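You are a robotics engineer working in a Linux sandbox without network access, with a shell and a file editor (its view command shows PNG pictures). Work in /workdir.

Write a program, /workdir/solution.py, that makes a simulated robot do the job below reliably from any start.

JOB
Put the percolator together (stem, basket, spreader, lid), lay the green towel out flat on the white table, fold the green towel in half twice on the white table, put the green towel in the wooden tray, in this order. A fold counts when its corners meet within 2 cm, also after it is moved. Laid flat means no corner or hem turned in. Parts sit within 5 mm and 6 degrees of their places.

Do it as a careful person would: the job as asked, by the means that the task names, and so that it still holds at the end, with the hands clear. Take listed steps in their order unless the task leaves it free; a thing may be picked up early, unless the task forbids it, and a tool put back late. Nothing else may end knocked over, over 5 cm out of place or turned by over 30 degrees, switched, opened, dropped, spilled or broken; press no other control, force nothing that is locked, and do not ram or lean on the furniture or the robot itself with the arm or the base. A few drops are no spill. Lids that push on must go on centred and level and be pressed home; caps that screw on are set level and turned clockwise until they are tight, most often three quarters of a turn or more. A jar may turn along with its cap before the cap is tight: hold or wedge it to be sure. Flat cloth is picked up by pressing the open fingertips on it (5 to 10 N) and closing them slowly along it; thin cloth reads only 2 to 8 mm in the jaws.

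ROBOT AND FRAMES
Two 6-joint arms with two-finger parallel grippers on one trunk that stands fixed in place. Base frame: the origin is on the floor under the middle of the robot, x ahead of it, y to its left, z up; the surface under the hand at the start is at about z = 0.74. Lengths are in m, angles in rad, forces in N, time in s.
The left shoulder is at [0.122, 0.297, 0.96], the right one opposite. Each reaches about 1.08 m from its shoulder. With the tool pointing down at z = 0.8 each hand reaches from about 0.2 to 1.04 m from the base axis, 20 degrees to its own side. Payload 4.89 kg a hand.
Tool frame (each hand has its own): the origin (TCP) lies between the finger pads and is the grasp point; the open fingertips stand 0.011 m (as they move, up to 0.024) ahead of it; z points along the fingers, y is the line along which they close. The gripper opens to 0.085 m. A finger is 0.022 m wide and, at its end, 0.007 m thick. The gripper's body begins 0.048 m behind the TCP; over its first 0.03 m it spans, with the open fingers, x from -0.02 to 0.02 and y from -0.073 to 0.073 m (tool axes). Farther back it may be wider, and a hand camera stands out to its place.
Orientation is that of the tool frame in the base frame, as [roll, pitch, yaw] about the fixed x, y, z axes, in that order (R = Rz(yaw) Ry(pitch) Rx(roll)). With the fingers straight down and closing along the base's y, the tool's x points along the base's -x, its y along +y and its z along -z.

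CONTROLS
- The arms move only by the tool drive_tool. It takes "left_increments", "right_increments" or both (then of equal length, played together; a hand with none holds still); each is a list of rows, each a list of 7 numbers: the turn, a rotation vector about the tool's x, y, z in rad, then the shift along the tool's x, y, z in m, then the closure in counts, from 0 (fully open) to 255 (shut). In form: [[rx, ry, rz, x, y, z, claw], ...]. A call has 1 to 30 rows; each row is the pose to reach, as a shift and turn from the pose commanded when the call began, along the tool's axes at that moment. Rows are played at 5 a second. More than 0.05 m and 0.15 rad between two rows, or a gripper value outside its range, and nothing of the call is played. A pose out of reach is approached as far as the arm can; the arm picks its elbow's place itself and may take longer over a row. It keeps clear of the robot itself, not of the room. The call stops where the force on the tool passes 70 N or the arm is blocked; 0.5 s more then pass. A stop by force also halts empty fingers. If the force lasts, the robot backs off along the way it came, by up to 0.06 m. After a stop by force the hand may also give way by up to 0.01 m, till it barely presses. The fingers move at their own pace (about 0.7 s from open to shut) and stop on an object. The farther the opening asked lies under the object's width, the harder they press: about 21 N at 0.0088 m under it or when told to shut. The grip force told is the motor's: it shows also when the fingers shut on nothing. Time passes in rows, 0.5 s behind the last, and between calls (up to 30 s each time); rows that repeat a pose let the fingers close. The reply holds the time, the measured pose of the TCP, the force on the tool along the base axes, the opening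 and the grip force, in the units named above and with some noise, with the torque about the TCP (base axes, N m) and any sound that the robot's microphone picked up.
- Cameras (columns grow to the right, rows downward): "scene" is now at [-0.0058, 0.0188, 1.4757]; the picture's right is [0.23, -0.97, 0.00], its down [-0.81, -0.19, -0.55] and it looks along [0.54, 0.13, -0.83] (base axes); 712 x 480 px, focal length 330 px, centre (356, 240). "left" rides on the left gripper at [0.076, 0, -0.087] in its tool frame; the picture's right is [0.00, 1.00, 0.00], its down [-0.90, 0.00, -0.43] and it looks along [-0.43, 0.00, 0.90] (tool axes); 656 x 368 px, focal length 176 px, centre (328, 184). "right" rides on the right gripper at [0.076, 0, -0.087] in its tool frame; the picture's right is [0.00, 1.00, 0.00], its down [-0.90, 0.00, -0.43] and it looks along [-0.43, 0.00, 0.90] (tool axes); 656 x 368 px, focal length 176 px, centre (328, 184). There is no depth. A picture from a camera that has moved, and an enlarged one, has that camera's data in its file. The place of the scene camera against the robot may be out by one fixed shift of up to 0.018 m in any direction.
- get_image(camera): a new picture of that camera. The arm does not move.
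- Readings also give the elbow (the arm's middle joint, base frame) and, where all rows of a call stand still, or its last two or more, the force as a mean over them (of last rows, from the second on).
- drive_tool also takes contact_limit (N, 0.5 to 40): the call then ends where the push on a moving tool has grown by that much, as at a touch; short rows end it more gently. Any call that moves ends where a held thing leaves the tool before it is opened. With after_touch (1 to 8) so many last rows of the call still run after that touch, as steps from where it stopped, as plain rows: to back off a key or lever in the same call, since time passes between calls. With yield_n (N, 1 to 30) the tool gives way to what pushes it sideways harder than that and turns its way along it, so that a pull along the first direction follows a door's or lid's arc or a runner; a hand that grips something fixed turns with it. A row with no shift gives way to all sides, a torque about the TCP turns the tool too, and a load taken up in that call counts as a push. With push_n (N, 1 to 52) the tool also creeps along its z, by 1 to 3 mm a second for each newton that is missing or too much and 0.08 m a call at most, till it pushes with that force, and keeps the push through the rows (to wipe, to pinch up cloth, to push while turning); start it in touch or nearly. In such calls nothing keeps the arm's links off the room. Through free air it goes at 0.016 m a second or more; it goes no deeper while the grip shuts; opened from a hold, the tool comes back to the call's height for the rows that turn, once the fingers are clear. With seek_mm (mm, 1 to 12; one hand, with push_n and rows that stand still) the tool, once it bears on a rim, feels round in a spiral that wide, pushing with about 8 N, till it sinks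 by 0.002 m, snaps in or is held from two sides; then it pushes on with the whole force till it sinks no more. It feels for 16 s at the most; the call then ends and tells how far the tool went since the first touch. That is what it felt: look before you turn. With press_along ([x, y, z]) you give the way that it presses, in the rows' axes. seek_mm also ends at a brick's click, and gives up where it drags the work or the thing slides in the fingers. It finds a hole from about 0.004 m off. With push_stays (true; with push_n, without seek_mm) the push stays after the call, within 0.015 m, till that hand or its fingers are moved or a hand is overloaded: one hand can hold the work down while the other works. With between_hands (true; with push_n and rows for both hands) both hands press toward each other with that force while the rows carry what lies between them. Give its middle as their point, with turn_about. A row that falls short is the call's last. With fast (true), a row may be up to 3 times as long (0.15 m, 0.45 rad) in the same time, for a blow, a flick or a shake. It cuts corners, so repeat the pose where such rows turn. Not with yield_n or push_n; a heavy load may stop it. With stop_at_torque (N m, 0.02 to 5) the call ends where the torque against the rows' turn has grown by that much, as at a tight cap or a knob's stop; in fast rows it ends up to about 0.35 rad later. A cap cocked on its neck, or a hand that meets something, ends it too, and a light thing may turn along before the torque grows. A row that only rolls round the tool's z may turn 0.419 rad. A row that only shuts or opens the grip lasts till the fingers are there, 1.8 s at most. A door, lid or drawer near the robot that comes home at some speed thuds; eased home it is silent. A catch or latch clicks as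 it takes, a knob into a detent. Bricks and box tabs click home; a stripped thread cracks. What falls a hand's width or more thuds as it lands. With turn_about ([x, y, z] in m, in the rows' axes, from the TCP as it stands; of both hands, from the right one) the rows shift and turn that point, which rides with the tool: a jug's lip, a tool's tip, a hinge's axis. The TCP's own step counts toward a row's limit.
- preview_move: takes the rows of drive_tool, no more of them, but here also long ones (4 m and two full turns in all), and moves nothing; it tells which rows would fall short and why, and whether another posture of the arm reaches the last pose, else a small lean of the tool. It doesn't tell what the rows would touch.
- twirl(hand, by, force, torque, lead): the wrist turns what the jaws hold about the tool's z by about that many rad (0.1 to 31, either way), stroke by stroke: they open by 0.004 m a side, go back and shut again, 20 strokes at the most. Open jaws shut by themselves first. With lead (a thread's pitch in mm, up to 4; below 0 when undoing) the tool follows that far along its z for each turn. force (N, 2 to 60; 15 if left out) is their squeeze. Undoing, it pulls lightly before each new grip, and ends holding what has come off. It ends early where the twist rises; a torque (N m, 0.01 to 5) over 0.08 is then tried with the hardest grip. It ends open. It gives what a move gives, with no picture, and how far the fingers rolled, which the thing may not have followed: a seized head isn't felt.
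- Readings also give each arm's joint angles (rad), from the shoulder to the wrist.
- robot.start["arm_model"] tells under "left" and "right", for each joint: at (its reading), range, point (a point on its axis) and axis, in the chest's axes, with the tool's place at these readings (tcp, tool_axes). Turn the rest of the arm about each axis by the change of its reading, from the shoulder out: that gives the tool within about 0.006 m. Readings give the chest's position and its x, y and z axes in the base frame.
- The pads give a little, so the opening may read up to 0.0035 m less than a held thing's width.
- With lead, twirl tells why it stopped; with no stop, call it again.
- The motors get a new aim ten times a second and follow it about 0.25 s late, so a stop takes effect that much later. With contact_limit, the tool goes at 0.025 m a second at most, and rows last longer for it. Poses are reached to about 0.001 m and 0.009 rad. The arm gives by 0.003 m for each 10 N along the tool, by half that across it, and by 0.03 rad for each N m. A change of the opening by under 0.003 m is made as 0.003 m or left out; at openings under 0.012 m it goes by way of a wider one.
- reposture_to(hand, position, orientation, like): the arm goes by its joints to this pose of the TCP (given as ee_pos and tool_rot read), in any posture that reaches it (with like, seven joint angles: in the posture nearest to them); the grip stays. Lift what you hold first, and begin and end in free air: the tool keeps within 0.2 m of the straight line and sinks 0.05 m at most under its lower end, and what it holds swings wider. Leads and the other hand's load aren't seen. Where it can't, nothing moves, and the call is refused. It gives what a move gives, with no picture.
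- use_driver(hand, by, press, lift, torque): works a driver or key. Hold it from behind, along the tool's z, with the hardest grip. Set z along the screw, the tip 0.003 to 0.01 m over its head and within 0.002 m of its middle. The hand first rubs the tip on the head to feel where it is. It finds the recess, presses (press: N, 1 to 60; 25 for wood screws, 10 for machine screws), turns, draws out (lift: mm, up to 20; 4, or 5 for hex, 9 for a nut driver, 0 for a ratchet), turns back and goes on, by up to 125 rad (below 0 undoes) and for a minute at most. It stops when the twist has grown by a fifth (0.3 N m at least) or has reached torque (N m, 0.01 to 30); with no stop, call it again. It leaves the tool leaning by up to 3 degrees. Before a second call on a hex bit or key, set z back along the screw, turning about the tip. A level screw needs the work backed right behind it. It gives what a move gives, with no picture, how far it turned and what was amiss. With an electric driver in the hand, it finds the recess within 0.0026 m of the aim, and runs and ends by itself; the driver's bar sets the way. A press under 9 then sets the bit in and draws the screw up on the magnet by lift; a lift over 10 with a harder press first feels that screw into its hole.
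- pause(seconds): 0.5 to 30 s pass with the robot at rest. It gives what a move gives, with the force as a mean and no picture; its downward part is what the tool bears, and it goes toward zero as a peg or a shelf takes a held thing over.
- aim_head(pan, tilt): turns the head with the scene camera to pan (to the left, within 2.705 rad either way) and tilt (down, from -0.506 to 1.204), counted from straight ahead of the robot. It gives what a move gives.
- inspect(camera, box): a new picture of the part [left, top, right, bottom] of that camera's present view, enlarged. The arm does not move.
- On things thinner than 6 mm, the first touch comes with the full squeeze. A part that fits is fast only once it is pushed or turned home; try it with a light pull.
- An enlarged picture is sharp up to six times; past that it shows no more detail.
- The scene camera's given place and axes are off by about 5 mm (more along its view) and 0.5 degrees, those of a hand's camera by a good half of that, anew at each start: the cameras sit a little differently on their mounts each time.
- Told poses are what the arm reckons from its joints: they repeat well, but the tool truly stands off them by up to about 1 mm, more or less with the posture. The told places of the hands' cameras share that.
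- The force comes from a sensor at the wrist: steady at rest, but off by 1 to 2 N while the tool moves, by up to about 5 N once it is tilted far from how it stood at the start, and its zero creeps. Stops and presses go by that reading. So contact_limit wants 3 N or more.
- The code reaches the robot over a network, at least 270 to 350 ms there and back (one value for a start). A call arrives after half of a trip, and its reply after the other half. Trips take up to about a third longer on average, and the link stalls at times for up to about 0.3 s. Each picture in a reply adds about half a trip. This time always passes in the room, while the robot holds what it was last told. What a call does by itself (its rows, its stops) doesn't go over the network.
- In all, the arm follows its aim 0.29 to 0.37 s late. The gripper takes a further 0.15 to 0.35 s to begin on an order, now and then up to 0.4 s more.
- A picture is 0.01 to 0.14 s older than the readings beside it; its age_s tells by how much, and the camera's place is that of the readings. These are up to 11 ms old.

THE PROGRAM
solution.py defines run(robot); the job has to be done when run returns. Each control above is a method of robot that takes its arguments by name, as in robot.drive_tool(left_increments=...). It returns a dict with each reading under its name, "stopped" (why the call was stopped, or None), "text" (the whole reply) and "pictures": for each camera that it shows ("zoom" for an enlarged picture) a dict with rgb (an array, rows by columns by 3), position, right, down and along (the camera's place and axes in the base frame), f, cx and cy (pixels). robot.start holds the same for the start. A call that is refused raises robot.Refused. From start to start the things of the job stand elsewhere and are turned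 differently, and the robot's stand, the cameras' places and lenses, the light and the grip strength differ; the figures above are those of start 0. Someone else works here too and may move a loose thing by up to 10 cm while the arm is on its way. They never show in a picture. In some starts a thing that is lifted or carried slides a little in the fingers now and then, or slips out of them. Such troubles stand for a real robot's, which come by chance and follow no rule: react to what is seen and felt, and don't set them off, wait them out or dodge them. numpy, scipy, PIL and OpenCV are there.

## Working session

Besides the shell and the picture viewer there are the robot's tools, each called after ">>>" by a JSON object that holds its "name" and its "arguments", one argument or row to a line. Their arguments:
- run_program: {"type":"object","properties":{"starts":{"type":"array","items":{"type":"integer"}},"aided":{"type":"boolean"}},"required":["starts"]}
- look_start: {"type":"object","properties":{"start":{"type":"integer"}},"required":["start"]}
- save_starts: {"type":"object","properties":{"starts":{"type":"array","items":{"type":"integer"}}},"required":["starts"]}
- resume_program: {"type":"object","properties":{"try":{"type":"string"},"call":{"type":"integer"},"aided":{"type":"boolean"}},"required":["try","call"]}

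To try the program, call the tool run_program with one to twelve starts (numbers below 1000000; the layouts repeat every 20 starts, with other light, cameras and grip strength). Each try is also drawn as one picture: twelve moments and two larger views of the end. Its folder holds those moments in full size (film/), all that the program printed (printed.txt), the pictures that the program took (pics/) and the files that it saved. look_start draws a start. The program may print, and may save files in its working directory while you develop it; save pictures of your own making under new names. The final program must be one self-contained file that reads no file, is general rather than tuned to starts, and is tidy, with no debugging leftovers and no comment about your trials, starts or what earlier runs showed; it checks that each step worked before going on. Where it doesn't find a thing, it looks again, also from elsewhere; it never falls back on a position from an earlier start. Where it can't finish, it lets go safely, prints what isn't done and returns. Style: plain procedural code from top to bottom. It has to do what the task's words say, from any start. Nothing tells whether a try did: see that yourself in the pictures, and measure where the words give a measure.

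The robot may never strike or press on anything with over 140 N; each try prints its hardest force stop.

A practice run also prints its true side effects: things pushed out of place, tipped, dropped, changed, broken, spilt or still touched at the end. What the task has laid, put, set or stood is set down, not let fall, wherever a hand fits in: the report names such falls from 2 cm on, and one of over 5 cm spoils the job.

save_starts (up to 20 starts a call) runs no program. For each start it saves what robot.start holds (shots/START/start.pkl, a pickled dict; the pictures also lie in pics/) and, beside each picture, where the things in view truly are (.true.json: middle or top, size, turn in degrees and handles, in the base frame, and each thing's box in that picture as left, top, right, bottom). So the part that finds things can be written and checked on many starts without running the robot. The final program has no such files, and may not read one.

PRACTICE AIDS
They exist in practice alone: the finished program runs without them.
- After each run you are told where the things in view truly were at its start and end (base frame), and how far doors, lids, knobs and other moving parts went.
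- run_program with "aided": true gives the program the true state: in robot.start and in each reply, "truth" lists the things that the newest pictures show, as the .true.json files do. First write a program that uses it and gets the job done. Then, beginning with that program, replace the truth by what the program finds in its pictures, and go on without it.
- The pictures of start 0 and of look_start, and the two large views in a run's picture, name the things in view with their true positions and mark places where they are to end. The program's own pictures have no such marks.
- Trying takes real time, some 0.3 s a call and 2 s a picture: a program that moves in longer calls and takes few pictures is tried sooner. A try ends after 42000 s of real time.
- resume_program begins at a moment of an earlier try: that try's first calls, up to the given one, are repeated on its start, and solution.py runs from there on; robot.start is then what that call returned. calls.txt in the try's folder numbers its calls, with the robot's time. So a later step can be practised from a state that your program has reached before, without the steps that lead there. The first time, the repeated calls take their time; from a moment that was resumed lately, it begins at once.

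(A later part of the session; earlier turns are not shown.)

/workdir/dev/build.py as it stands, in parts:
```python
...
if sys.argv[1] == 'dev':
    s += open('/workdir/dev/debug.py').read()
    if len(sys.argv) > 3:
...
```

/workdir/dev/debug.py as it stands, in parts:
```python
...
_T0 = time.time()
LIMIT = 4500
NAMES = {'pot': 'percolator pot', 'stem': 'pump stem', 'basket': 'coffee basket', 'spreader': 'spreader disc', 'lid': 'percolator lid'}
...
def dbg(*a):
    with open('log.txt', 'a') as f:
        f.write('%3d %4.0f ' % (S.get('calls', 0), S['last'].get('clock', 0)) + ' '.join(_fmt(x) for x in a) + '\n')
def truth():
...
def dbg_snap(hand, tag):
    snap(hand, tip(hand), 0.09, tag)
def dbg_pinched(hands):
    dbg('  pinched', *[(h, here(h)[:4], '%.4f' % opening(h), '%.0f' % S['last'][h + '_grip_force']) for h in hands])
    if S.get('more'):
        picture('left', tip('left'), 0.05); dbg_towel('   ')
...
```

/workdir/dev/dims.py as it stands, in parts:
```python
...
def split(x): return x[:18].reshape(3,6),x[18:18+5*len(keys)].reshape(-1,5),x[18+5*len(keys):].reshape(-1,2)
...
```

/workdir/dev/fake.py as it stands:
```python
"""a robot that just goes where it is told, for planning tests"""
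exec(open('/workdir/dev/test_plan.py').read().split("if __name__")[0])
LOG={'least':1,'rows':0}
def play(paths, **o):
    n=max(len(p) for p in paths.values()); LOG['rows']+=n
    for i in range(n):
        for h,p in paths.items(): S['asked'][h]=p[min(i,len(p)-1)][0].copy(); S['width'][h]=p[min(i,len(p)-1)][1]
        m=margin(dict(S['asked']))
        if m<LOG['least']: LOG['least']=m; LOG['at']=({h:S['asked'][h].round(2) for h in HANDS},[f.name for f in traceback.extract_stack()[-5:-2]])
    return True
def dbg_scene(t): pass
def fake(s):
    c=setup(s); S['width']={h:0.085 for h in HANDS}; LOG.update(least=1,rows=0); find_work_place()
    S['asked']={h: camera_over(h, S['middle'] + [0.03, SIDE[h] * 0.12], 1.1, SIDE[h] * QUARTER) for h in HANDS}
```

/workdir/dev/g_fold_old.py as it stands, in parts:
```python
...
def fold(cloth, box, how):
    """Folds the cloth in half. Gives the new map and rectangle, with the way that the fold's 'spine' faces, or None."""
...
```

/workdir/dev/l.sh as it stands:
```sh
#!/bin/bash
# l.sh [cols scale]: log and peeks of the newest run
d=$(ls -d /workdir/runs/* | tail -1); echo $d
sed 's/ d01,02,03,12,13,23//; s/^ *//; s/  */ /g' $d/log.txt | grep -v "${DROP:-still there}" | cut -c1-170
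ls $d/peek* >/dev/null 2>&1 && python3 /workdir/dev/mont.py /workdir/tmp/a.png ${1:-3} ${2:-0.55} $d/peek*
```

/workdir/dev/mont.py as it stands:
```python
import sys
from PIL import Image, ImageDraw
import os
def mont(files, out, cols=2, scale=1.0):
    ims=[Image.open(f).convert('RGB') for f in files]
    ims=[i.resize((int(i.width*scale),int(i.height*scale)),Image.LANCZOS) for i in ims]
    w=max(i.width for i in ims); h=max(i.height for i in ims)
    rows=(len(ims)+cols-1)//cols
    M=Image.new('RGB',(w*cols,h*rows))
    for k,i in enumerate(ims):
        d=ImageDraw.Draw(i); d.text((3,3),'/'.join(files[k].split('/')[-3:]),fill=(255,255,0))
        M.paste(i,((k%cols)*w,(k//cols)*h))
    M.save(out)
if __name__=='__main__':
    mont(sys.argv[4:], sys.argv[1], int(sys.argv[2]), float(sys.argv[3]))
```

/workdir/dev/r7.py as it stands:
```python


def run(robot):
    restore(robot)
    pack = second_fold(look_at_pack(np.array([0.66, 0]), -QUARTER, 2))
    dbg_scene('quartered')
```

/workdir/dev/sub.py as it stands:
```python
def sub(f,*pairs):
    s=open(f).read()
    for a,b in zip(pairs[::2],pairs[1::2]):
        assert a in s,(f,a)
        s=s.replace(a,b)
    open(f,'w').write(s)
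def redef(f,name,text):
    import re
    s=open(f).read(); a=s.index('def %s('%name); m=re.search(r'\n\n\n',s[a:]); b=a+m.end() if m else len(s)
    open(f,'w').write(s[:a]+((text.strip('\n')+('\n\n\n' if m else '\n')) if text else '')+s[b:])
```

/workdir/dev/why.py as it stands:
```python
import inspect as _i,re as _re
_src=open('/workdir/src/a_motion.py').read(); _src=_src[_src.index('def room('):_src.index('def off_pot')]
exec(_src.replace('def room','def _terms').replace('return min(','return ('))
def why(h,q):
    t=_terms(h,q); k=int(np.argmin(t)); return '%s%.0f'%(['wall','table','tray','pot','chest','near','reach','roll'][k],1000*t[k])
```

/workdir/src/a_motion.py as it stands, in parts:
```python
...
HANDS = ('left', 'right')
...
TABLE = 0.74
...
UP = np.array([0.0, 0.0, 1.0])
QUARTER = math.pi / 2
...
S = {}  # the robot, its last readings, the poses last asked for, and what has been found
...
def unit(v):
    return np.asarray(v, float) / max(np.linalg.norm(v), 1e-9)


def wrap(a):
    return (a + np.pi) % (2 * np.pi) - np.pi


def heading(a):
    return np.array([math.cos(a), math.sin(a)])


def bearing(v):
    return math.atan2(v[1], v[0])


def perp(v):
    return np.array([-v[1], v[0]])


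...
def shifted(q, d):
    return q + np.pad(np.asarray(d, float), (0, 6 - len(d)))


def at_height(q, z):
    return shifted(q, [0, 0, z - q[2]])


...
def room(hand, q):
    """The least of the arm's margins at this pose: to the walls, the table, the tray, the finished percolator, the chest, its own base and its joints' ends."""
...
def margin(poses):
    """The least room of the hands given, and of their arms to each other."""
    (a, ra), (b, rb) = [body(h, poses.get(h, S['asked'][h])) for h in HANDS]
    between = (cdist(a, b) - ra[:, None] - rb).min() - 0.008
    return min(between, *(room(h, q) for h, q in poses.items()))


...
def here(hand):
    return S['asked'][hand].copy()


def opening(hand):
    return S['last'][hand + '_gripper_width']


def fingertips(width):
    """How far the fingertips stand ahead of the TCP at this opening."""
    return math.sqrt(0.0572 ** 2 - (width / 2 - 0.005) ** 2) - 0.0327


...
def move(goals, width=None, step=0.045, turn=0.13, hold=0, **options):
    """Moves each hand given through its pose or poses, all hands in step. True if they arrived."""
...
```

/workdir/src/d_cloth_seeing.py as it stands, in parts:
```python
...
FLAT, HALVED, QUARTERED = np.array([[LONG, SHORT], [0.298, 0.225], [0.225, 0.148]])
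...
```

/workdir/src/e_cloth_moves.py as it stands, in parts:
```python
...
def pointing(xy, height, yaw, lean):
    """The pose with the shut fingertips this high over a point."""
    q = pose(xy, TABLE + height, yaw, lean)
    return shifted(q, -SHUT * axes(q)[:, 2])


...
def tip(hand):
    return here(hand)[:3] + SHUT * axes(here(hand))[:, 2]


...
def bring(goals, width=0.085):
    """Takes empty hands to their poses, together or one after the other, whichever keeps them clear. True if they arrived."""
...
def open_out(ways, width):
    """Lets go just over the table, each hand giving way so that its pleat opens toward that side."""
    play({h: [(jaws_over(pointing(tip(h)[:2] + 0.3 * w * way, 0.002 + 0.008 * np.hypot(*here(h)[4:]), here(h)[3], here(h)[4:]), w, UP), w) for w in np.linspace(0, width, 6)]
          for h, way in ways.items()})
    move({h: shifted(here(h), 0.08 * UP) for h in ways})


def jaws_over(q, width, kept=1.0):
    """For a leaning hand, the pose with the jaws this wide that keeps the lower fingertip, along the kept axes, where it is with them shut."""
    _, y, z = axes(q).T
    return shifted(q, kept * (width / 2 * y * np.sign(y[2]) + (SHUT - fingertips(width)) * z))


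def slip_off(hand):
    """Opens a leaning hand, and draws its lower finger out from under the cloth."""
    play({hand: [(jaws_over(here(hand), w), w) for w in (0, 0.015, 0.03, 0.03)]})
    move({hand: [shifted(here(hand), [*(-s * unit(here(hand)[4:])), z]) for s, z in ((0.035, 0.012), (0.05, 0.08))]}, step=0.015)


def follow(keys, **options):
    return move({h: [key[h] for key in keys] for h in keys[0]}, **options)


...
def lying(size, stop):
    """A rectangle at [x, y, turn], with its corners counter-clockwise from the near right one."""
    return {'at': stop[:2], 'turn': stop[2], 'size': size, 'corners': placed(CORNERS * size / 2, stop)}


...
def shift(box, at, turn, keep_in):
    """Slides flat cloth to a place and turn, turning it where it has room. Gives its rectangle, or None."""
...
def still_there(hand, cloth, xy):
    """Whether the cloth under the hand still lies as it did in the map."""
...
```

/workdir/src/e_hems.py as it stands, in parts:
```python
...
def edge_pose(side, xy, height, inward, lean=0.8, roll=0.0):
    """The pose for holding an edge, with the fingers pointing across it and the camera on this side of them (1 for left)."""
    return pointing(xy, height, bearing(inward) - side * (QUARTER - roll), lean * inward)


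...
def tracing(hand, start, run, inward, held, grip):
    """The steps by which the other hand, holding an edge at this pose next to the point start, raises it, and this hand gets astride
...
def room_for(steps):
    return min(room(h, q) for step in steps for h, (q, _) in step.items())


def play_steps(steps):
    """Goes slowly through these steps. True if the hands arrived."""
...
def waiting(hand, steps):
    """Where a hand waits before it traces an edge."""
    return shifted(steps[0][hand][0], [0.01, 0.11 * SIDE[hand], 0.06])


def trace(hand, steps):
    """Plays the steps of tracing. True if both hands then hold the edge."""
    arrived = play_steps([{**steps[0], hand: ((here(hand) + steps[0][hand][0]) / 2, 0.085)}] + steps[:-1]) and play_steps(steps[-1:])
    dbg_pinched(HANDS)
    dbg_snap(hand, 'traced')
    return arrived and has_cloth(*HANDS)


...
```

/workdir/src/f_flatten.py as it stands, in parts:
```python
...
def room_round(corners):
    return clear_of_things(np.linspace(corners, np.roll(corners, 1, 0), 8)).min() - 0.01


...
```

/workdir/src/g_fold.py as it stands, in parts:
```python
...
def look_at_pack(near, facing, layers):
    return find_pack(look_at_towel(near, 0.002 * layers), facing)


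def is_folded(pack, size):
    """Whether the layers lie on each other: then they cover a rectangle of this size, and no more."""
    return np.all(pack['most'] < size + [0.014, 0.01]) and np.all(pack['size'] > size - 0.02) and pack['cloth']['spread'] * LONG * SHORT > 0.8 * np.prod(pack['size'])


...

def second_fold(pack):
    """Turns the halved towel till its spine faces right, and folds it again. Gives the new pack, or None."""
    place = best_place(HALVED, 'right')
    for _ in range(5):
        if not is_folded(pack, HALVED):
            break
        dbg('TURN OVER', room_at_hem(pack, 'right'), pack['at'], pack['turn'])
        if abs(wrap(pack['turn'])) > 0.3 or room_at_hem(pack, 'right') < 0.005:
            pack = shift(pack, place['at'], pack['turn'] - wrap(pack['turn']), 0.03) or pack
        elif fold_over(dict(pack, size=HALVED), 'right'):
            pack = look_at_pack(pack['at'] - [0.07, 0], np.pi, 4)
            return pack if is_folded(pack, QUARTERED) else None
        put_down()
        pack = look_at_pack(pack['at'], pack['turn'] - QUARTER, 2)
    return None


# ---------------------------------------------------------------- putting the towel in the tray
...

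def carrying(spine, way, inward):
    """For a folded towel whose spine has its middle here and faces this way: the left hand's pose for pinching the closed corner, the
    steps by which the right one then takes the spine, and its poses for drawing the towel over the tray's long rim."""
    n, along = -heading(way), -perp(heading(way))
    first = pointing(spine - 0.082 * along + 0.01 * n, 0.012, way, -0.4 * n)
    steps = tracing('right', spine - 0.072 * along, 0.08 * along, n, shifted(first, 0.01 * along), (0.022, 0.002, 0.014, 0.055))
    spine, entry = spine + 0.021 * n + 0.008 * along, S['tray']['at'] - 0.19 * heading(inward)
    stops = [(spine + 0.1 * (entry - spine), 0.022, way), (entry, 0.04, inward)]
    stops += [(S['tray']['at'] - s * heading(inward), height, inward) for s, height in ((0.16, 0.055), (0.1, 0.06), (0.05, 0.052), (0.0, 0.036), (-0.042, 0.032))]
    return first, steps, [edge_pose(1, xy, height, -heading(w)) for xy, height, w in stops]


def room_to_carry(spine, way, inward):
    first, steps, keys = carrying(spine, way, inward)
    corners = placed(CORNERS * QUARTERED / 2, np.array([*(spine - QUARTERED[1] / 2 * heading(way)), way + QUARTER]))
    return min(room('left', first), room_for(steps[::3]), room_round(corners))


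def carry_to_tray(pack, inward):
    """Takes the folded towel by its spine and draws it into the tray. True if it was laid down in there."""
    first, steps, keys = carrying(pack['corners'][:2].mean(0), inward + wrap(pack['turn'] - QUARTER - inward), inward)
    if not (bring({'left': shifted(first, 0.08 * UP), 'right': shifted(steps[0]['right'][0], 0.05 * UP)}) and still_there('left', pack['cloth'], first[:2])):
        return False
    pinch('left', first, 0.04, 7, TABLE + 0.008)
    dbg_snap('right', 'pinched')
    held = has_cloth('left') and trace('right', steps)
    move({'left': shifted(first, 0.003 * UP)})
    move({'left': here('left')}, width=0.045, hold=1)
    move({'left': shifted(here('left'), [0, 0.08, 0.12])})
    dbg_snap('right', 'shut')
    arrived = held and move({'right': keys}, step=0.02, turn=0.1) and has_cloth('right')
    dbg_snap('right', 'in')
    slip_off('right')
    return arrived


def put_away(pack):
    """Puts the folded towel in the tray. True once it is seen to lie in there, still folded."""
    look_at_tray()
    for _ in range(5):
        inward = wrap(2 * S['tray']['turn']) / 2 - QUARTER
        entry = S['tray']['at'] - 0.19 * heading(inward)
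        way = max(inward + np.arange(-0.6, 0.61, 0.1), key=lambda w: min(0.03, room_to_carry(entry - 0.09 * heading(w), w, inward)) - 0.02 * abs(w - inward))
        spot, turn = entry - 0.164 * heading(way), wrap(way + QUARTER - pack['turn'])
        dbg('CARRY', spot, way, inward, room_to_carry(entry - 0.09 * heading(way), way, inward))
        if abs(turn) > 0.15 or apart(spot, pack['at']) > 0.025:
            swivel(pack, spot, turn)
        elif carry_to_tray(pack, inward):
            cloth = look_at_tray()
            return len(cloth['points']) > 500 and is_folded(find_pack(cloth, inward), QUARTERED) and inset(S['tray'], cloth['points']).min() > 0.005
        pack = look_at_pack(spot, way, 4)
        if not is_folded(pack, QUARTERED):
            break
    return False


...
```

>>> {"name": "resume_program", "arguments": {
  "try": "088_start31",
  "call": 194,
  "aided": true
}}

```text
start 31: the program ran to its end; ended at 541 s after 38 calls; force stops 0; side effects: none; picture: runs/093_start31/film.png
truly, at the start (base frame, m): pump stem middle [0.588, 0.564, 0.811], turned 146.0 degrees; coffee basket middle [0.442, 0.565, 0.769], turned -5.0 degrees; spreader disc middle [0.322, 0.584, 0.755], turned 170.0 degrees; percolator lid middle [0.329, 0.338, 0.767], turned 93.0 degrees; green towel middle [0.491, 0.155, 0.757], its own corners [[0.467, 0.282, 0.741], [0.403, 0.184, 0.741], [0.571, 0.094, 0.741], [0.537, 0.273, 0.741]], 31% lying open; white table top [0.625, 0.045, 0.74], turned -90.0 degrees; linen tray top [0.472, -0.373, 0.745], turned -104.0 degrees; percolator pot middle [0.495, 0.385, 0.814], turned -90.0 degrees; draining board middle [0.425, 0.445, 0.744], turned -90.0 degrees
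truly, at the end (base frame, m): pump stem middle [0.588, 0.564, 0.811], turned 146.0 degrees; coffee basket middle [0.442, 0.565, 0.769], turned -5.0 degrees; spreader disc middle [0.322, 0.584, 0.755], turned 170.0 degrees; percolator lid middle [0.329, 0.338, 0.767], turned 93.0 degrees; green towel middle [0.582, 0.009, 0.745], its own corners [[0.631, 0.123, 0.741], [0.627, 0.128, 0.742], [0.644, 0.121, 0.743], [0.606, 0.138, 0.752]], 28% lying open; white table top [0.625, 0.045, 0.74], turned -90.0 degrees; linen tray top [0.472, -0.373, 0.745], turned -104.0 degrees; percolator pot middle [0.495, 0.385, 0.814], turned -90.0 degrees; wooden tray middle [0.472, -0.373, 0.754], turned -104.0 degrees; draining board middle [0.425, 0.445, 0.744], turned -90.0 degrees
```

```bash
cd /workdir && dev/l.sh 3 0.7
```

```text
/workdir/runs/093_start31
6 454 pack #2 [305. 298. 226. 223.] fill 0.962
6 454 truth [[774,168,741],[775,175,742],[488,102,749],[492,94,741]] open 0.510 top 0.757 (7 293 291 296 294 12)
6 454 TURN OVER 0.034 [0.6606 0.0278] 0.242
15 483 pinched (right [ 0.5446 -0.0824 0.7666 3.2757] 0.0036 10)
18 493 pinched (left [ 0.4994 0.069 0.7659 -1.3367] 0.0023 26) (right [ 0.541 -0.0691 0.7843 3.2757] 0.0027 9)
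19 493 peek01 traced [[769,163,741],[768,168,743],[487,92,770],[497,118,741]] open 0.480 top 0.776 (5 292 275 292 275 40)
26 515 pinched (left [ 0.4994 0.069 0.7769 -1.3367] 0.0023 26) (right [ 0.5363 -0.0856 0.7659 1.8049] 0.0084 16)
27 515 peek02 traced [[763,163,742],[758,169,742],[487,92,781],[490,107,744]] open 0.480 top 0.781 (7 287 278 284 275 40)
30 520 far end #7 [0.6506 0.0236] 0.198 0.191 0.795 (0.272 0.265) (0.068 -0.091)
30 520 truth [[632,122,742],[627,128,742],[455,84,883],[441,104,853]] open 0.310 top 0.885 (7 229 221 226 217 38)
32 526 peek03 down [[632,122,743],[628,128,743],[616,113,782],[599,134,762]] open 0.260 top 0.785 (7 43 39 43 35 33)
37 539 pack #10 [234. 244. 150. 154.] fill 0.948
37 539 truth [[631,123,741],[627,128,742],[644,121,743],[606,138,752]] open 0.280 top 0.764 (6 13 31 18 25 42)
38 539 peek04 quartered [[631,123,741],[627,128,742],[644,121,743],[606,138,752]] open 0.280 top 0.764 (6 13 31 18 25 42)
38 539 real time 2103
```

View /workdir/tmp/a.png

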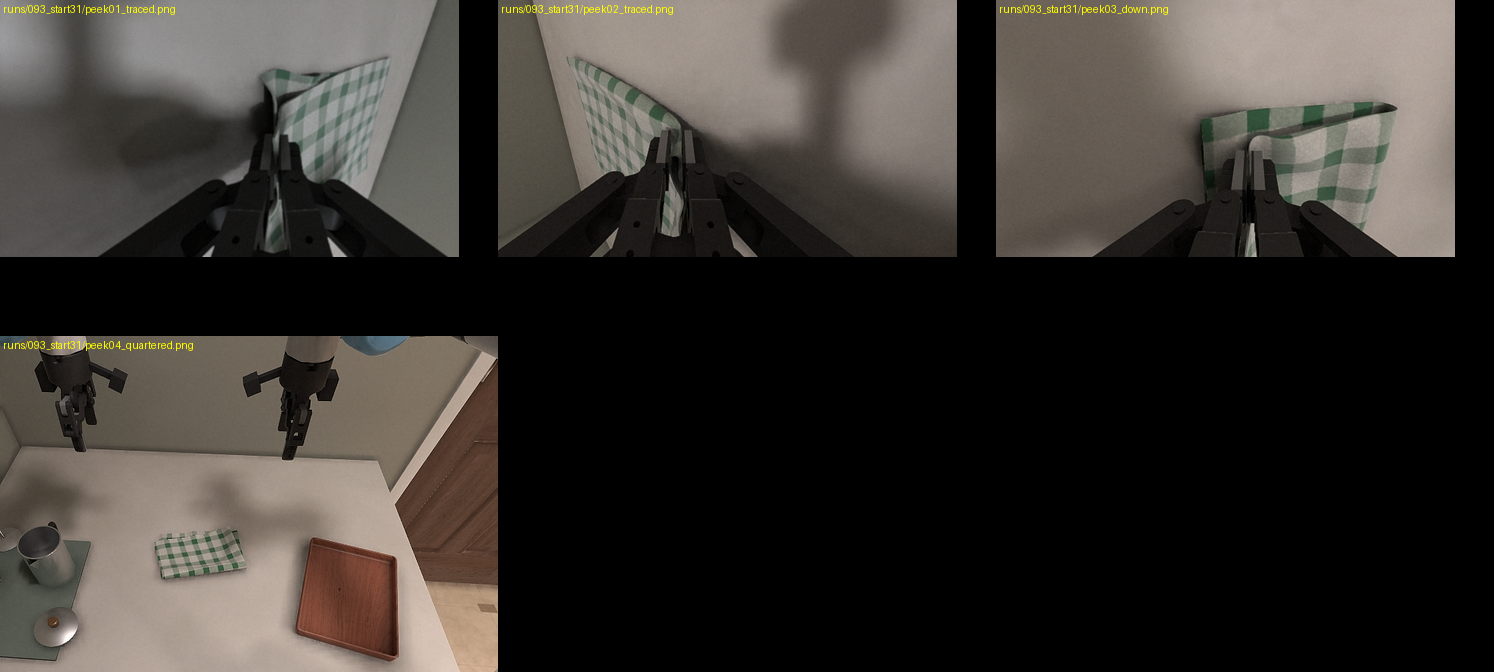

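```bash
cd /workdir && cat > tmp/e.py <<'E'
exec(open('/workdir/dev/sub.py').read())
D,M,H,F,G,Z=['/workdir/src/%s.py'%n for n in 'd_cloth_seeing e_cloth_moves e_hems f_flatten g_fold z_run'.split()]
redef(M,'pinch','''
def pinch(hand, q, width, force, floor=TABLE, toward=(0.0, 0.0)):
    """Presses the open fingertips on the cloth and closes them slowly along it; the finger on the side toward stays where it is."""
    if move({hand: [at_height(q, floor + 0.07), at_height(q, floor + fingertips(width) + 0.005)]}, width=width, step=0.025):
        move({hand: here(hand)}, hold=4, push_n=min(force, 8))
        for _ in range(4):
            if play({hand: [(shifted(here(hand), (width - w) / 2 * np.array(toward)), w) for w in (*np.arange(width, 0.019, -0.0065), 0.016)]}, push_n=force):
                break
            width = opening(hand)
        for _ in range(2):
            if move({hand: shifted(here(hand), 0.3 * opening(hand) * np.array(toward))}, width=0.0, push_n=force):
                break
    dbg_pinched([hand])
''')
sub(G,'def second_fold(','''def spine_taking(end, along):
    """For a spine that faces right: the left hand's pose for pinching this end of it, and the steps by which the right one takes it farther along."""
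    n = np.sign(along[0]) * perp(along)
    first = pointing(end + 0.03 * along + 0.01 * n, 0.012, bearing(-n), -0.4 * n)
    return first, tracing('right', end + 0.057 * along, 0.07 * along, n, shifted(first, 0.022 * along), (0.022, 0.002, 0.014, 0.055))


def take_spine(cloth, end, along):
    """Gets a spine flat between the right hand's pads. True if it is held."""
    first, steps = spine_taking(end, along)
    if not (bring({'left': shifted(first, 0.08 * UP), 'right': shifted(steps[0]['right'][0], 0.05 * UP)}) and still_there('left', cloth, first[:2])):
        return False
    pinch('left', first, 0.04, 7, TABLE + 0.008, along)
    dbg_snap('right', 'pinched')
    held = has_cloth('left') and trace('right', steps)
    move({'left': shifted(first, 0.017 * along)})
    open_out({'left': -along}, 0.045)
    move({'left': shifted(here('left'), [0, 0.08, 0.04])})
    dbg_snap('right', 'shut')
    if not held:
        slip_off('right')
    return held


def turning_over(corners):
    """The poses of the second fold. While the left hand pins the spine, the right one runs back to its near end. The left one then traces
    both layers of the near edge from there to the corner, and both turn the near half over onto the far one."""
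    near_end, far_end, far, near = corners
    u, v, far_v = unit(far + far_end - near - near_end), unit(near - near_end), unit(far - far_end)
    way = bearing(u)
    pin = pointing(near_end + 0.22 * u + 0.025 * v, 0.004, way - QUARTER, -0.4 * perp(u))
    grip = edge_pose(-1, near_end + 0.022 * u + 0.021 * v, 0.009, perp(u))
    along = tracing('left', near_end + 0.018 * v, near - near_end - 0.043 * v, -perp(v), shifted(grip, -0.006 * v), (0.03, 0.036, 0.037, 0.083))
    ends = {'left': far - 0.024 * u - 0.025 * far_v, 'right': far_end - 0.022 * u + 0.015 * far_v}
    over = [{'left': pointing(ends['left'] - to_go * u, height, way - QUARTER, (0.82 - 1.2 * t) * u),
             'right': pointing(ends['right'] - to_go * u, height, grip[3] - np.pi * t, 0.8 * perp(u))}
            for t, to_go, height in ((0.2, 0.2, 0.064), (0.42, 0.142, 0.12), (0.55, 0.11, 0.13), (0.75, 0.06, 0.088), (0.92, 0.02, 0.043), (1, 0.002, 0.015))]
    return pin, grip, along, over


def room_to_turn_over(corners):
    first, steps = spine_taking(corners[0], unit(corners[1] - corners[0]))
    pin, grip, along, over = turning_over(corners)
    off = {h: shifted(q, [*(-0.04 * unit(q[4:])), 0.015]) for h, q in over[-1].items()}
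    return min(room('left', first), room('left', pin), room_for(steps[::3] + along[::3]), margin(over[2]), margin(off), room_round(corners))


def turning_spot():
    """The place and turn of the halved towel that leave the arms most room for the second fold."""
    spots = np.mgrid[0.58:0.71:0.02, -0.06:0.07:0.02, -0.45:0.16:0.15].reshape(3, -1).T + [0, S['middle'][1], 0]
    return max(spots, key=lambda spot: room_to_turn_over(lying(HALVED, spot)['corners']))


def turn_over(pin, grip, along, over):
    """With the spine in the right hand, plays the second fold and lets go. True if the near half was carried all the way over."""
    beside = [shifted(pin, [0, 0.05, 0.1]), shifted(pin, 0.015 * UP)]
    move({'left': beside + [shifted(pin, 0.005 * UP), pin]}, width=0.0, step=0.03)
    play_steps([{'right': (jaws_over(q, width), width)} for q, width in ((here('right'), 0.016), (grip, 0.016), (grip, 0.0))])
    move({'left': beside[::-1] + [waiting('left', along)]})
    dbg_snap('right', 'back')
    turned = has_cloth('right') and trace('left', along) and follow(over, step=0.02, hold=1)
    dbg_snap('left', 'down')
    if not turned:
        move({h: shifted(here(h), min(0, TABLE + 0.02 - tip(h)[2]) * UP) for h in HANDS}, step=0.02)
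    for h in HANDS:
        slip_off(h)
    return turned


def second_fold(''')
redef(G,'second_fold','''
def second_fold(pack):
    """Turns the near half of the halved towel over onto the far one. Gives the new pack, or None."""
    for _ in range(5):
        if not is_folded(pack, HALVED):
            break
        corners = pack['corners']
        dbg('TURN OVER', room_to_turn_over(corners), pack['at'], pack['turn'])
        if abs(wrap(pack['turn'])) > 0.7 or room_to_turn_over(corners) < 0.008:
            spot = turning_spot()
            pack = shift(pack, spot[:2], pack['turn'] + wrap(spot[2] - pack['turn']), 0.03) or pack
        elif take_spine(pack['cloth'], corners[0], unit(corners[1] - corners[0])) and turn_over(*turning_over(corners)):
            pack = look_at_pack(pack['at'], pack['turn'] + np.pi, 4)
            return pack if is_folded(pack, QUARTERED) else None
        pack = look_at_pack(pack['at'], pack['turn'] - QUARTER, 2)
    return None
''')
redef(G,'carrying','')
redef(G,'room_to_carry','''
def room_to_carry(middle, way):
    corners = lying(QUARTERED, np.append(middle, way + QUARTER))['corners']
    first, steps = spine_taking(corners[1], -perp(heading(way)))
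    return min(room('left', first), room_for(steps[::3]), room_round(corners))
''')
redef(G,'carry_to_tray','''
def carry_to_tray(entry, inward):
    """Draws the towel by its spine over the tray's long rim, from this point and this way. True if it was laid down in there."""
    spine = tip('right')[:2]
    stops = [(spine + 0.1 * (entry - spine), 0.022, bearing(-here('right')[4:])), (entry, 0.04, inward)]
    stops += [(S['tray']['at'] - s * heading(inward), height, inward) for s, height in ((0.16, 0.055), (0.1, 0.06), (0.05, 0.052), (0.0, 0.036), (-0.042, 0.032))]
    arrived = move({'right': [edge_pose(1, xy, height, -heading(way)) for xy, height, way in stops]}, step=0.02, turn=0.1) and has_cloth('right')
    dbg_snap('right', 'in')
    slip_off('right')
    return arrived
''')
sub(G,"room_to_carry(entry - 0.09 * heading(w), w, inward)","room_to_carry(entry - 0.164 * heading(w), w)",
"room_to_carry(entry - 0.09 * heading(way), way, inward)","room_to_carry(spot, way)",
"elif carry_to_tray(pack, inward):","elif take_spine(pack['cloth'], pack['corners'][1], -heading(pack['turn'])) and carry_to_tray(entry, inward):")
sub('/workdir/dev/debug.py',"f.write('%3d %4.0f ' % (S.get('calls', 0), S['last'].get('clock', 0))","f.write('%3d %4.0f/%d ' % (S.get('calls', 0), S['last'].get('clock', 0), time.time() - _T0)","LIMIT = 4500","LIMIT = 7000")
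E
python3 tmp/e.py; cat > dev/test_fold.py <<'E'
exec(open('/workdir/dev/fake.py').read()); exec(open('/workdir/dev/why.py').read())
has_cloth=lambda *h:True; still_there=lambda *a:True; opening=lambda h:S['width'][h]; dbg_snap=dbg_pinched=lambda *a:None
for s in range(20):
    fake(s); ts=turning_spot(); C=lying(HALVED,ts)['corners']
    r=lambda dx,dy,t: round(1000*room_to_turn_over(lying(HALVED,ts+[dx,dy,t])['corners']))
    ok=take_spine(None,C[0],unit(C[1]-C[0])); a=LOG['least'],LOG['at'][1]; LOG['least']=1
    ok=ok,turn_over(*turning_over(C))
    print(s,S['table']['at'],(ts-[0,S['middle'][1],0]).round(2),r(0,0,0),'x',r(-.02,0,0),r(.02,0,0),'y',r(0,-.02,0),r(0,.02,0),'t',r(0,0,-.1),r(0,0,.1),ok,round(a[0],3),a[1][-1],round(LOG['least'],3),LOG['at'][1][-2:])
E
python3 dev/test_fold.py; cat dev/brief.py | head -30; cat dev/l.sh
```

```text
0 [0.675 0.145] [ 0.66  0.04 -0.  ] 35 x 17 25 y 26 27 t 28 42 (True, True) -0.013 trace 0.004 ['turn_over', 'trace']
1 [ 0.675 -0.005] [ 0.62  0.06 -0.15] 17 x 0 -1 y 9 17 t 3 15 (True, True) -0.013 trace 0.004 ['turn_over', 'trace']
2 [0.675 0.095] [ 0.66  0.06 -0.  ] 36 x 32 17 y 32 38 t 23 22 (True, True) -0.013 trace 0.004 ['turn_over', 'trace']
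3 [0.775 0.195] [0.66 0.02 0.15] 37 x 20 34 y 28 28 t 27 6 (True, True) -0.013 trace 0.004 ['turn_over', 'trace']
4 [0.775 0.045] [ 0.66  0.06 -0.  ] 25 x 25 6 y 20 22 t 11 2 (True, True) -0.013 trace 0.004 ['turn_over', 'trace']
5 [0.725 0.095] [ 0.66  0.06 -0.  ] 35 x 32 16 y 31 35 t 22 21 (True, True) -0.013 trace 0.004 ['turn_over', 'trace']
6 [0.725 0.145] [ 0.66  0.02 -0.  ] 42 x 24 23 y 39 33 t 31 37 (True, True) -0.013 trace 0.004 ['turn_over', 'trace']
7 [0.675 0.145] [ 0.66  0.04 -0.  ] 40 x 31 20 y 36 40 t 27 30 (True, True) -0.013 trace 0.004 ['turn_over', 'trace']
8 [0.825 0.195] [0.66 0.02 0.15] 35 x 18 33 y 23 26 t 26 8 (True, True) -0.013 trace 0.004 ['turn_over', 'trace']
9 [0.775 0.045] [ 0.64  0.06 -0.  ] 25 x 17 20 y 16 24 t 24 -6 (True, True) -0.013 trace 0.004 ['turn_over', 'trace']
10 [0.775 0.095] [ 0.66  0.02 -0.  ] 33 x 33 14 y 28 29 t 20 16 (True, True) -0.013 trace 0.004 ['turn_over', 'trace']
11 [0.625 0.045] [ 0.64  0.06 -0.  ] 30 x 15 26 y 27 16 t 8 5 (True, True) -0.013 trace 0.004 ['turn_over', 'trace']
12 [0.675 0.045] [ 0.64  0.06 -0.  ] 34 x 15 27 y 28 31 t 32 6 (True, True) -0.013 trace 0.004 ['turn_over', 'trace']
13 [0.725 0.145] [ 0.66  0.04 -0.  ] 41 x 31 21 y 37 39 t 28 31 (True, True) -0.013 trace 0.004 ['turn_over', 'trace']
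14 [ 0.725 -0.005] [ 0.62  0.04 -0.15] 18 x -1 3 y 14 16 t 8 18 (True, True) -0.013 trace 0.004 ['turn_over', 'trace']
15 [0.725 0.045] [ 0.64  0.04 -0.  ] 33 x 15 26 y 26 26 t 30 4 (True, True) -0.013 trace 0.004 ['turn_over', 'trace']
16 [0.725 0.095] [ 0.66  0.06 -0.  ] 36 x 32 16 y 32 34 t 23 22 (True, True) -0.013 trace 0.004 ['turn_over', 'trace']
17 [0.725 0.095] [ 0.66  0.06 -0.  ] 36 x 32 17 y 32 34 t 23 22 (True, True) -0.013 trace 0.004 ['turn_over', 'trace']
18 [ 0.725 -0.005] [ 0.64  0.06 -0.  ] 19 x 18 16 y 9 22 t 20 -13 (True, True) -0.013 trace 0.004 ['turn_over', 'trace']
19 [ 0.725 -0.005] [ 0.64  0.06 -0.  ] 18 x 18 16 y 8 22 t 19 -15 (True, True) -0.013 trace 0.004 ['turn_over', 'trace']
import sys,glob,re
for d in sorted(glob.glob('/workdir/runs/%s_*'%sys.argv[1])):
    if sys.argv[2:] and d.split('start')[1] not in sys.argv[2:]: continue
    o=[]; on=False
    for l in open(d+'/log.txt'):
        if not re.match(r' *\d+ +\d+ +\S',l): continue
        c,t,l=l.split(None,2); l=l.strip(); w=l.split()
        if l.startswith('DONE lid'): on=True; o.append('lid@'+c)
        if not on: continue
        if w[0]=='LOOK': o.append('| %s@%s %s'%(w[2],c,w[-1][1:4]))
        elif l.startswith('near hem'): o.append('nh'+w[2][1:4])
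        elif w[0]=='taut': o.append('T'+w[1][2:4])
        elif w[0]=='next' and w[1] in('None','False'): o.append('next'+w[1])
        elif l.startswith('lay again'): o.append('AGAIN'+w[2])
        elif w[0]=='slide': o.append('slide')
        elif w[0]=='sheet': o.append('{'+','.join('%d/c%s:%s z%s b%s h%s s%s'%(i,*m) for i,m in enumerate(re.findall(r'c(\d): *(\d+) z *(-?\d+) b0?([\d.]+) h0?([\d.]+) s *(-?\d+)',l)) if int(m[1])>6 and int(m[1])<200 or int(m[2])>7 or float(m[3])>.42 or float(m[4])>.55 or int(m[5])>25)+'}')
        elif 'smoothed' in l and o[-1]!='smooth': o.append('smooth')
        elif l.startswith('still there') and float(w[2])<.75: o.append('MOVED')
        elif w[0]=='stopped:' and 'as much' not in l: o.append('STOP@%s(%s)'%(c,'lost' if 'left the tool' in l else 'arm' if 'other arm' in l else 'FORCE' if 'limit' in l else l[9:70]))
        elif w[0]=='pinched' and ' 0.0000 ' in l: o.append('empty@'+c)
        elif w[0] in('FLAT','FOLDED','AWAY'): o.append(w[0]+'@'+c+(l[l.rindex('('):] if w[0]!='FLAT' and '(' in l else ''))
        elif w[0]=='pack': o.append('P'+w[1]+re.search(r'\[.*\]',l)[0].replace('.',''))
        elif w[0]=='real': o.append(w[-1]+'s')
        elif 'Error' in l: o.append(l[-25:] if 'Timeout' in l else l[-90:])
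    print(d.split('start')[1],' '.join(o))
#!/bin/bash
# l.sh [cols scale]: log and peeks of the newest run
d=$(ls -d /workdir/runs/* | tail -1); echo $d
sed 's/ d01,02,03,12,13,23//; s/^ *//; s/  */ /g' $d/log.txt | grep -v "${DROP:-still there}" | cut -c1-170
ls $d/peek* >/dev/null 2>&1 && python3 /workdir/dev/mont.py /workdir/tmp/a.png ${1:-3} ${2:-0.55} $d/peek*
```

```bash
cd /workdir && python3 - <<'E'
exec(open('/workdir/dev/sub.py').read())
sub('/workdir/src/g_fold.py',"np.mgrid[0.58:0.71:0.02, -0.06:0.07:0.02, -0.45:0.16:0.15]","np.mgrid[0.6:0.69:0.015, -0.02:0.11:0.02, -0.3:0.11:0.1]","room_to_turn_over(corners) < 0.008","room_to_turn_over(corners) < 0.004")
sub('/workdir/dev/brief.py',r"r' *\d+ +\d+ +\S'",r"r' *\d+ +[\d/]+ +\S'")
E
python3 dev/build.py dev dev/r7.py runs/089_start31/shot002.pkl
```

```text
1974 lines
unused: ['begin', 'survey', 'assemble', 'lay_flat', 'fold_over', 'put_away', 'fetch_from_tray']
```

>>> {"name": "resume_program", "arguments": {
  "try": "088_start31",
  "call": 194,
  "aided": true
}}

```text
start 31: the program ran to its end; ended at 558 s after 49 calls; force stops 0; side effects: none; picture: runs/094_start31/film.png
truly, at the start (base frame, m): pump stem middle [0.588, 0.564, 0.811], turned 146.0 degrees; coffee basket middle [0.442, 0.565, 0.769], turned -5.0 degrees; spreader disc middle [0.322, 0.584, 0.755], turned 170.0 degrees; percolator lid middle [0.329, 0.338, 0.767], turned 93.0 degrees; green towel middle [0.491, 0.155, 0.757], its own corners [[0.467, 0.282, 0.741], [0.403, 0.184, 0.741], [0.571, 0.094, 0.741], [0.537, 0.273, 0.741]], 31% lying open; white table top [0.625, 0.045, 0.74], turned -90.0 degrees; linen tray top [0.472, -0.373, 0.745], turned -104.0 degrees; percolator pot middle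 [0.495, 0.385, 0.814], turned -90.0 degrees; draining board middle [0.425, 0.445, 0.744], turned -90.0 degrees
truly, at the end (base frame, m): pump stem middle [0.588, 0.564, 0.811], turned 146.0 degrees; coffee basket middle [0.442, 0.565, 0.769], turned -5.0 degrees; spreader disc middle [0.322, 0.584, 0.755], turned 170.0 degrees; percolator lid middle [0.329, 0.338, 0.767], turned 93.0 degrees; green towel middle [0.725, 0.098, 0.744], its own corners [[0.774, 0.213, 0.741], [0.775, 0.221, 0.743], [0.807, 0.196, 0.741], [0.8, 0.196, 0.75]], 27% lying open; white table top [0.625, 0.045, 0.74], turned -90.0 degrees; linen tray top [0.472, -0.373, 0.745], turned -104.0 degrees; percolator pot middle [0.495, 0.385, 0.814], turned -90.0 degrees
```

```bash
cd /workdir && dev/l.sh 3 0.7
```

```text
/workdir/runs/094_start31
6 454/11 pack #2 [305. 296. 226. 223.] fill 0.963
6 454/11 truth [[774,168,741],[775,175,742],[488,102,749],[492,94,741]] open 0.510 top 0.757 (7 293 291 296 294 12)
6 454/11 TURN OVER -0.084 [0.661 0.0279] 0.242
6 454/13 slide -0.130 [0.661 0.0279 0.2418] (0.660 0.039 0.242) (0.660 0.039 0.000) (0.645 0.109 0.000) hands [0.7657 0.1049 0.7653 0.1209] [ 0.5563 -0.0492 0.7653 0.1209
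15 475/71 pack #4 [304. 294. 224. 218.] fill 0.976
15 475/71 truth [[788,217,741],[791,224,742],[497,221,749],[498,212,741]] open 0.500 top 0.757 (7 291 290 294 293 12)
15 475/71 TURN OVER 0.029 [0.646 0.11 ] -0.003
22 494/122 pinched (left [ 0.541 0.0149 0.7689 -1.584 ] 0.0061 8)
23 494/126 peek01 pinched [[784,214,741],[786,221,742],[489,206,748],[491,196,741]] open 0.490 top 0.762 (7 295 293 297 296 12)
25 502/171 pinched (left [ 0.5468 0.0203 0.7824 -1.584 ] 0.0032 25) (right [0.6215 0.0034 0.7659 3.1284] 0.0021 26)
26 502/175 peek02 traced [[784,214,741],[786,221,742],[489,208,748],[491,197,741]] open 0.480 top 0.774 (7 295 293 297 295 13)
31 509/230 peek03 shut [[784,214,741],[786,221,742],[490,210,749],[491,200,741]] open 0.490 top 0.771 (7 294 293 296 295 12)
35 521/319 peek04 back [[784,214,741],[786,221,742],[490,212,749],[492,202,741]] open 0.500 top 0.774 (7 294 292 296 294 12)
38 533/397 pinched (left [ 0.5016 0.1944 0.7659 -1.5891] 0.0027 26) (right [ 0.5167 -0.001 0.7769 3.1382] 0.0027 26)
39 533/400 peek05 traced [[775,214,741],[776,222,743],[492,195,777],[497,195,770]] open 0.490 top 0.785 (8 285 280 287 281 8)
41 540/463 peek06 down [[775,214,742],[776,221,744],[781,198,787],[778,198,783]] open 0.250 top 0.787 (7 48 44 49 45 5)
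48 556/534 pack #13 [230. 238. 144. 148.] fill 0.940
48 556/534 truth [[774,213,741],[775,221,743],[807,196,741],[800,196,750]] open 0.270 top 0.758 (8 37 32 40 36 11)
49 556/535 peek07 quartered [[774,213,741],[775,221,743],[807,196,741],[800,196,750]] open 0.270 top 0.758 (8 37 32 40 36 11)
49 556/535 real time 536
```

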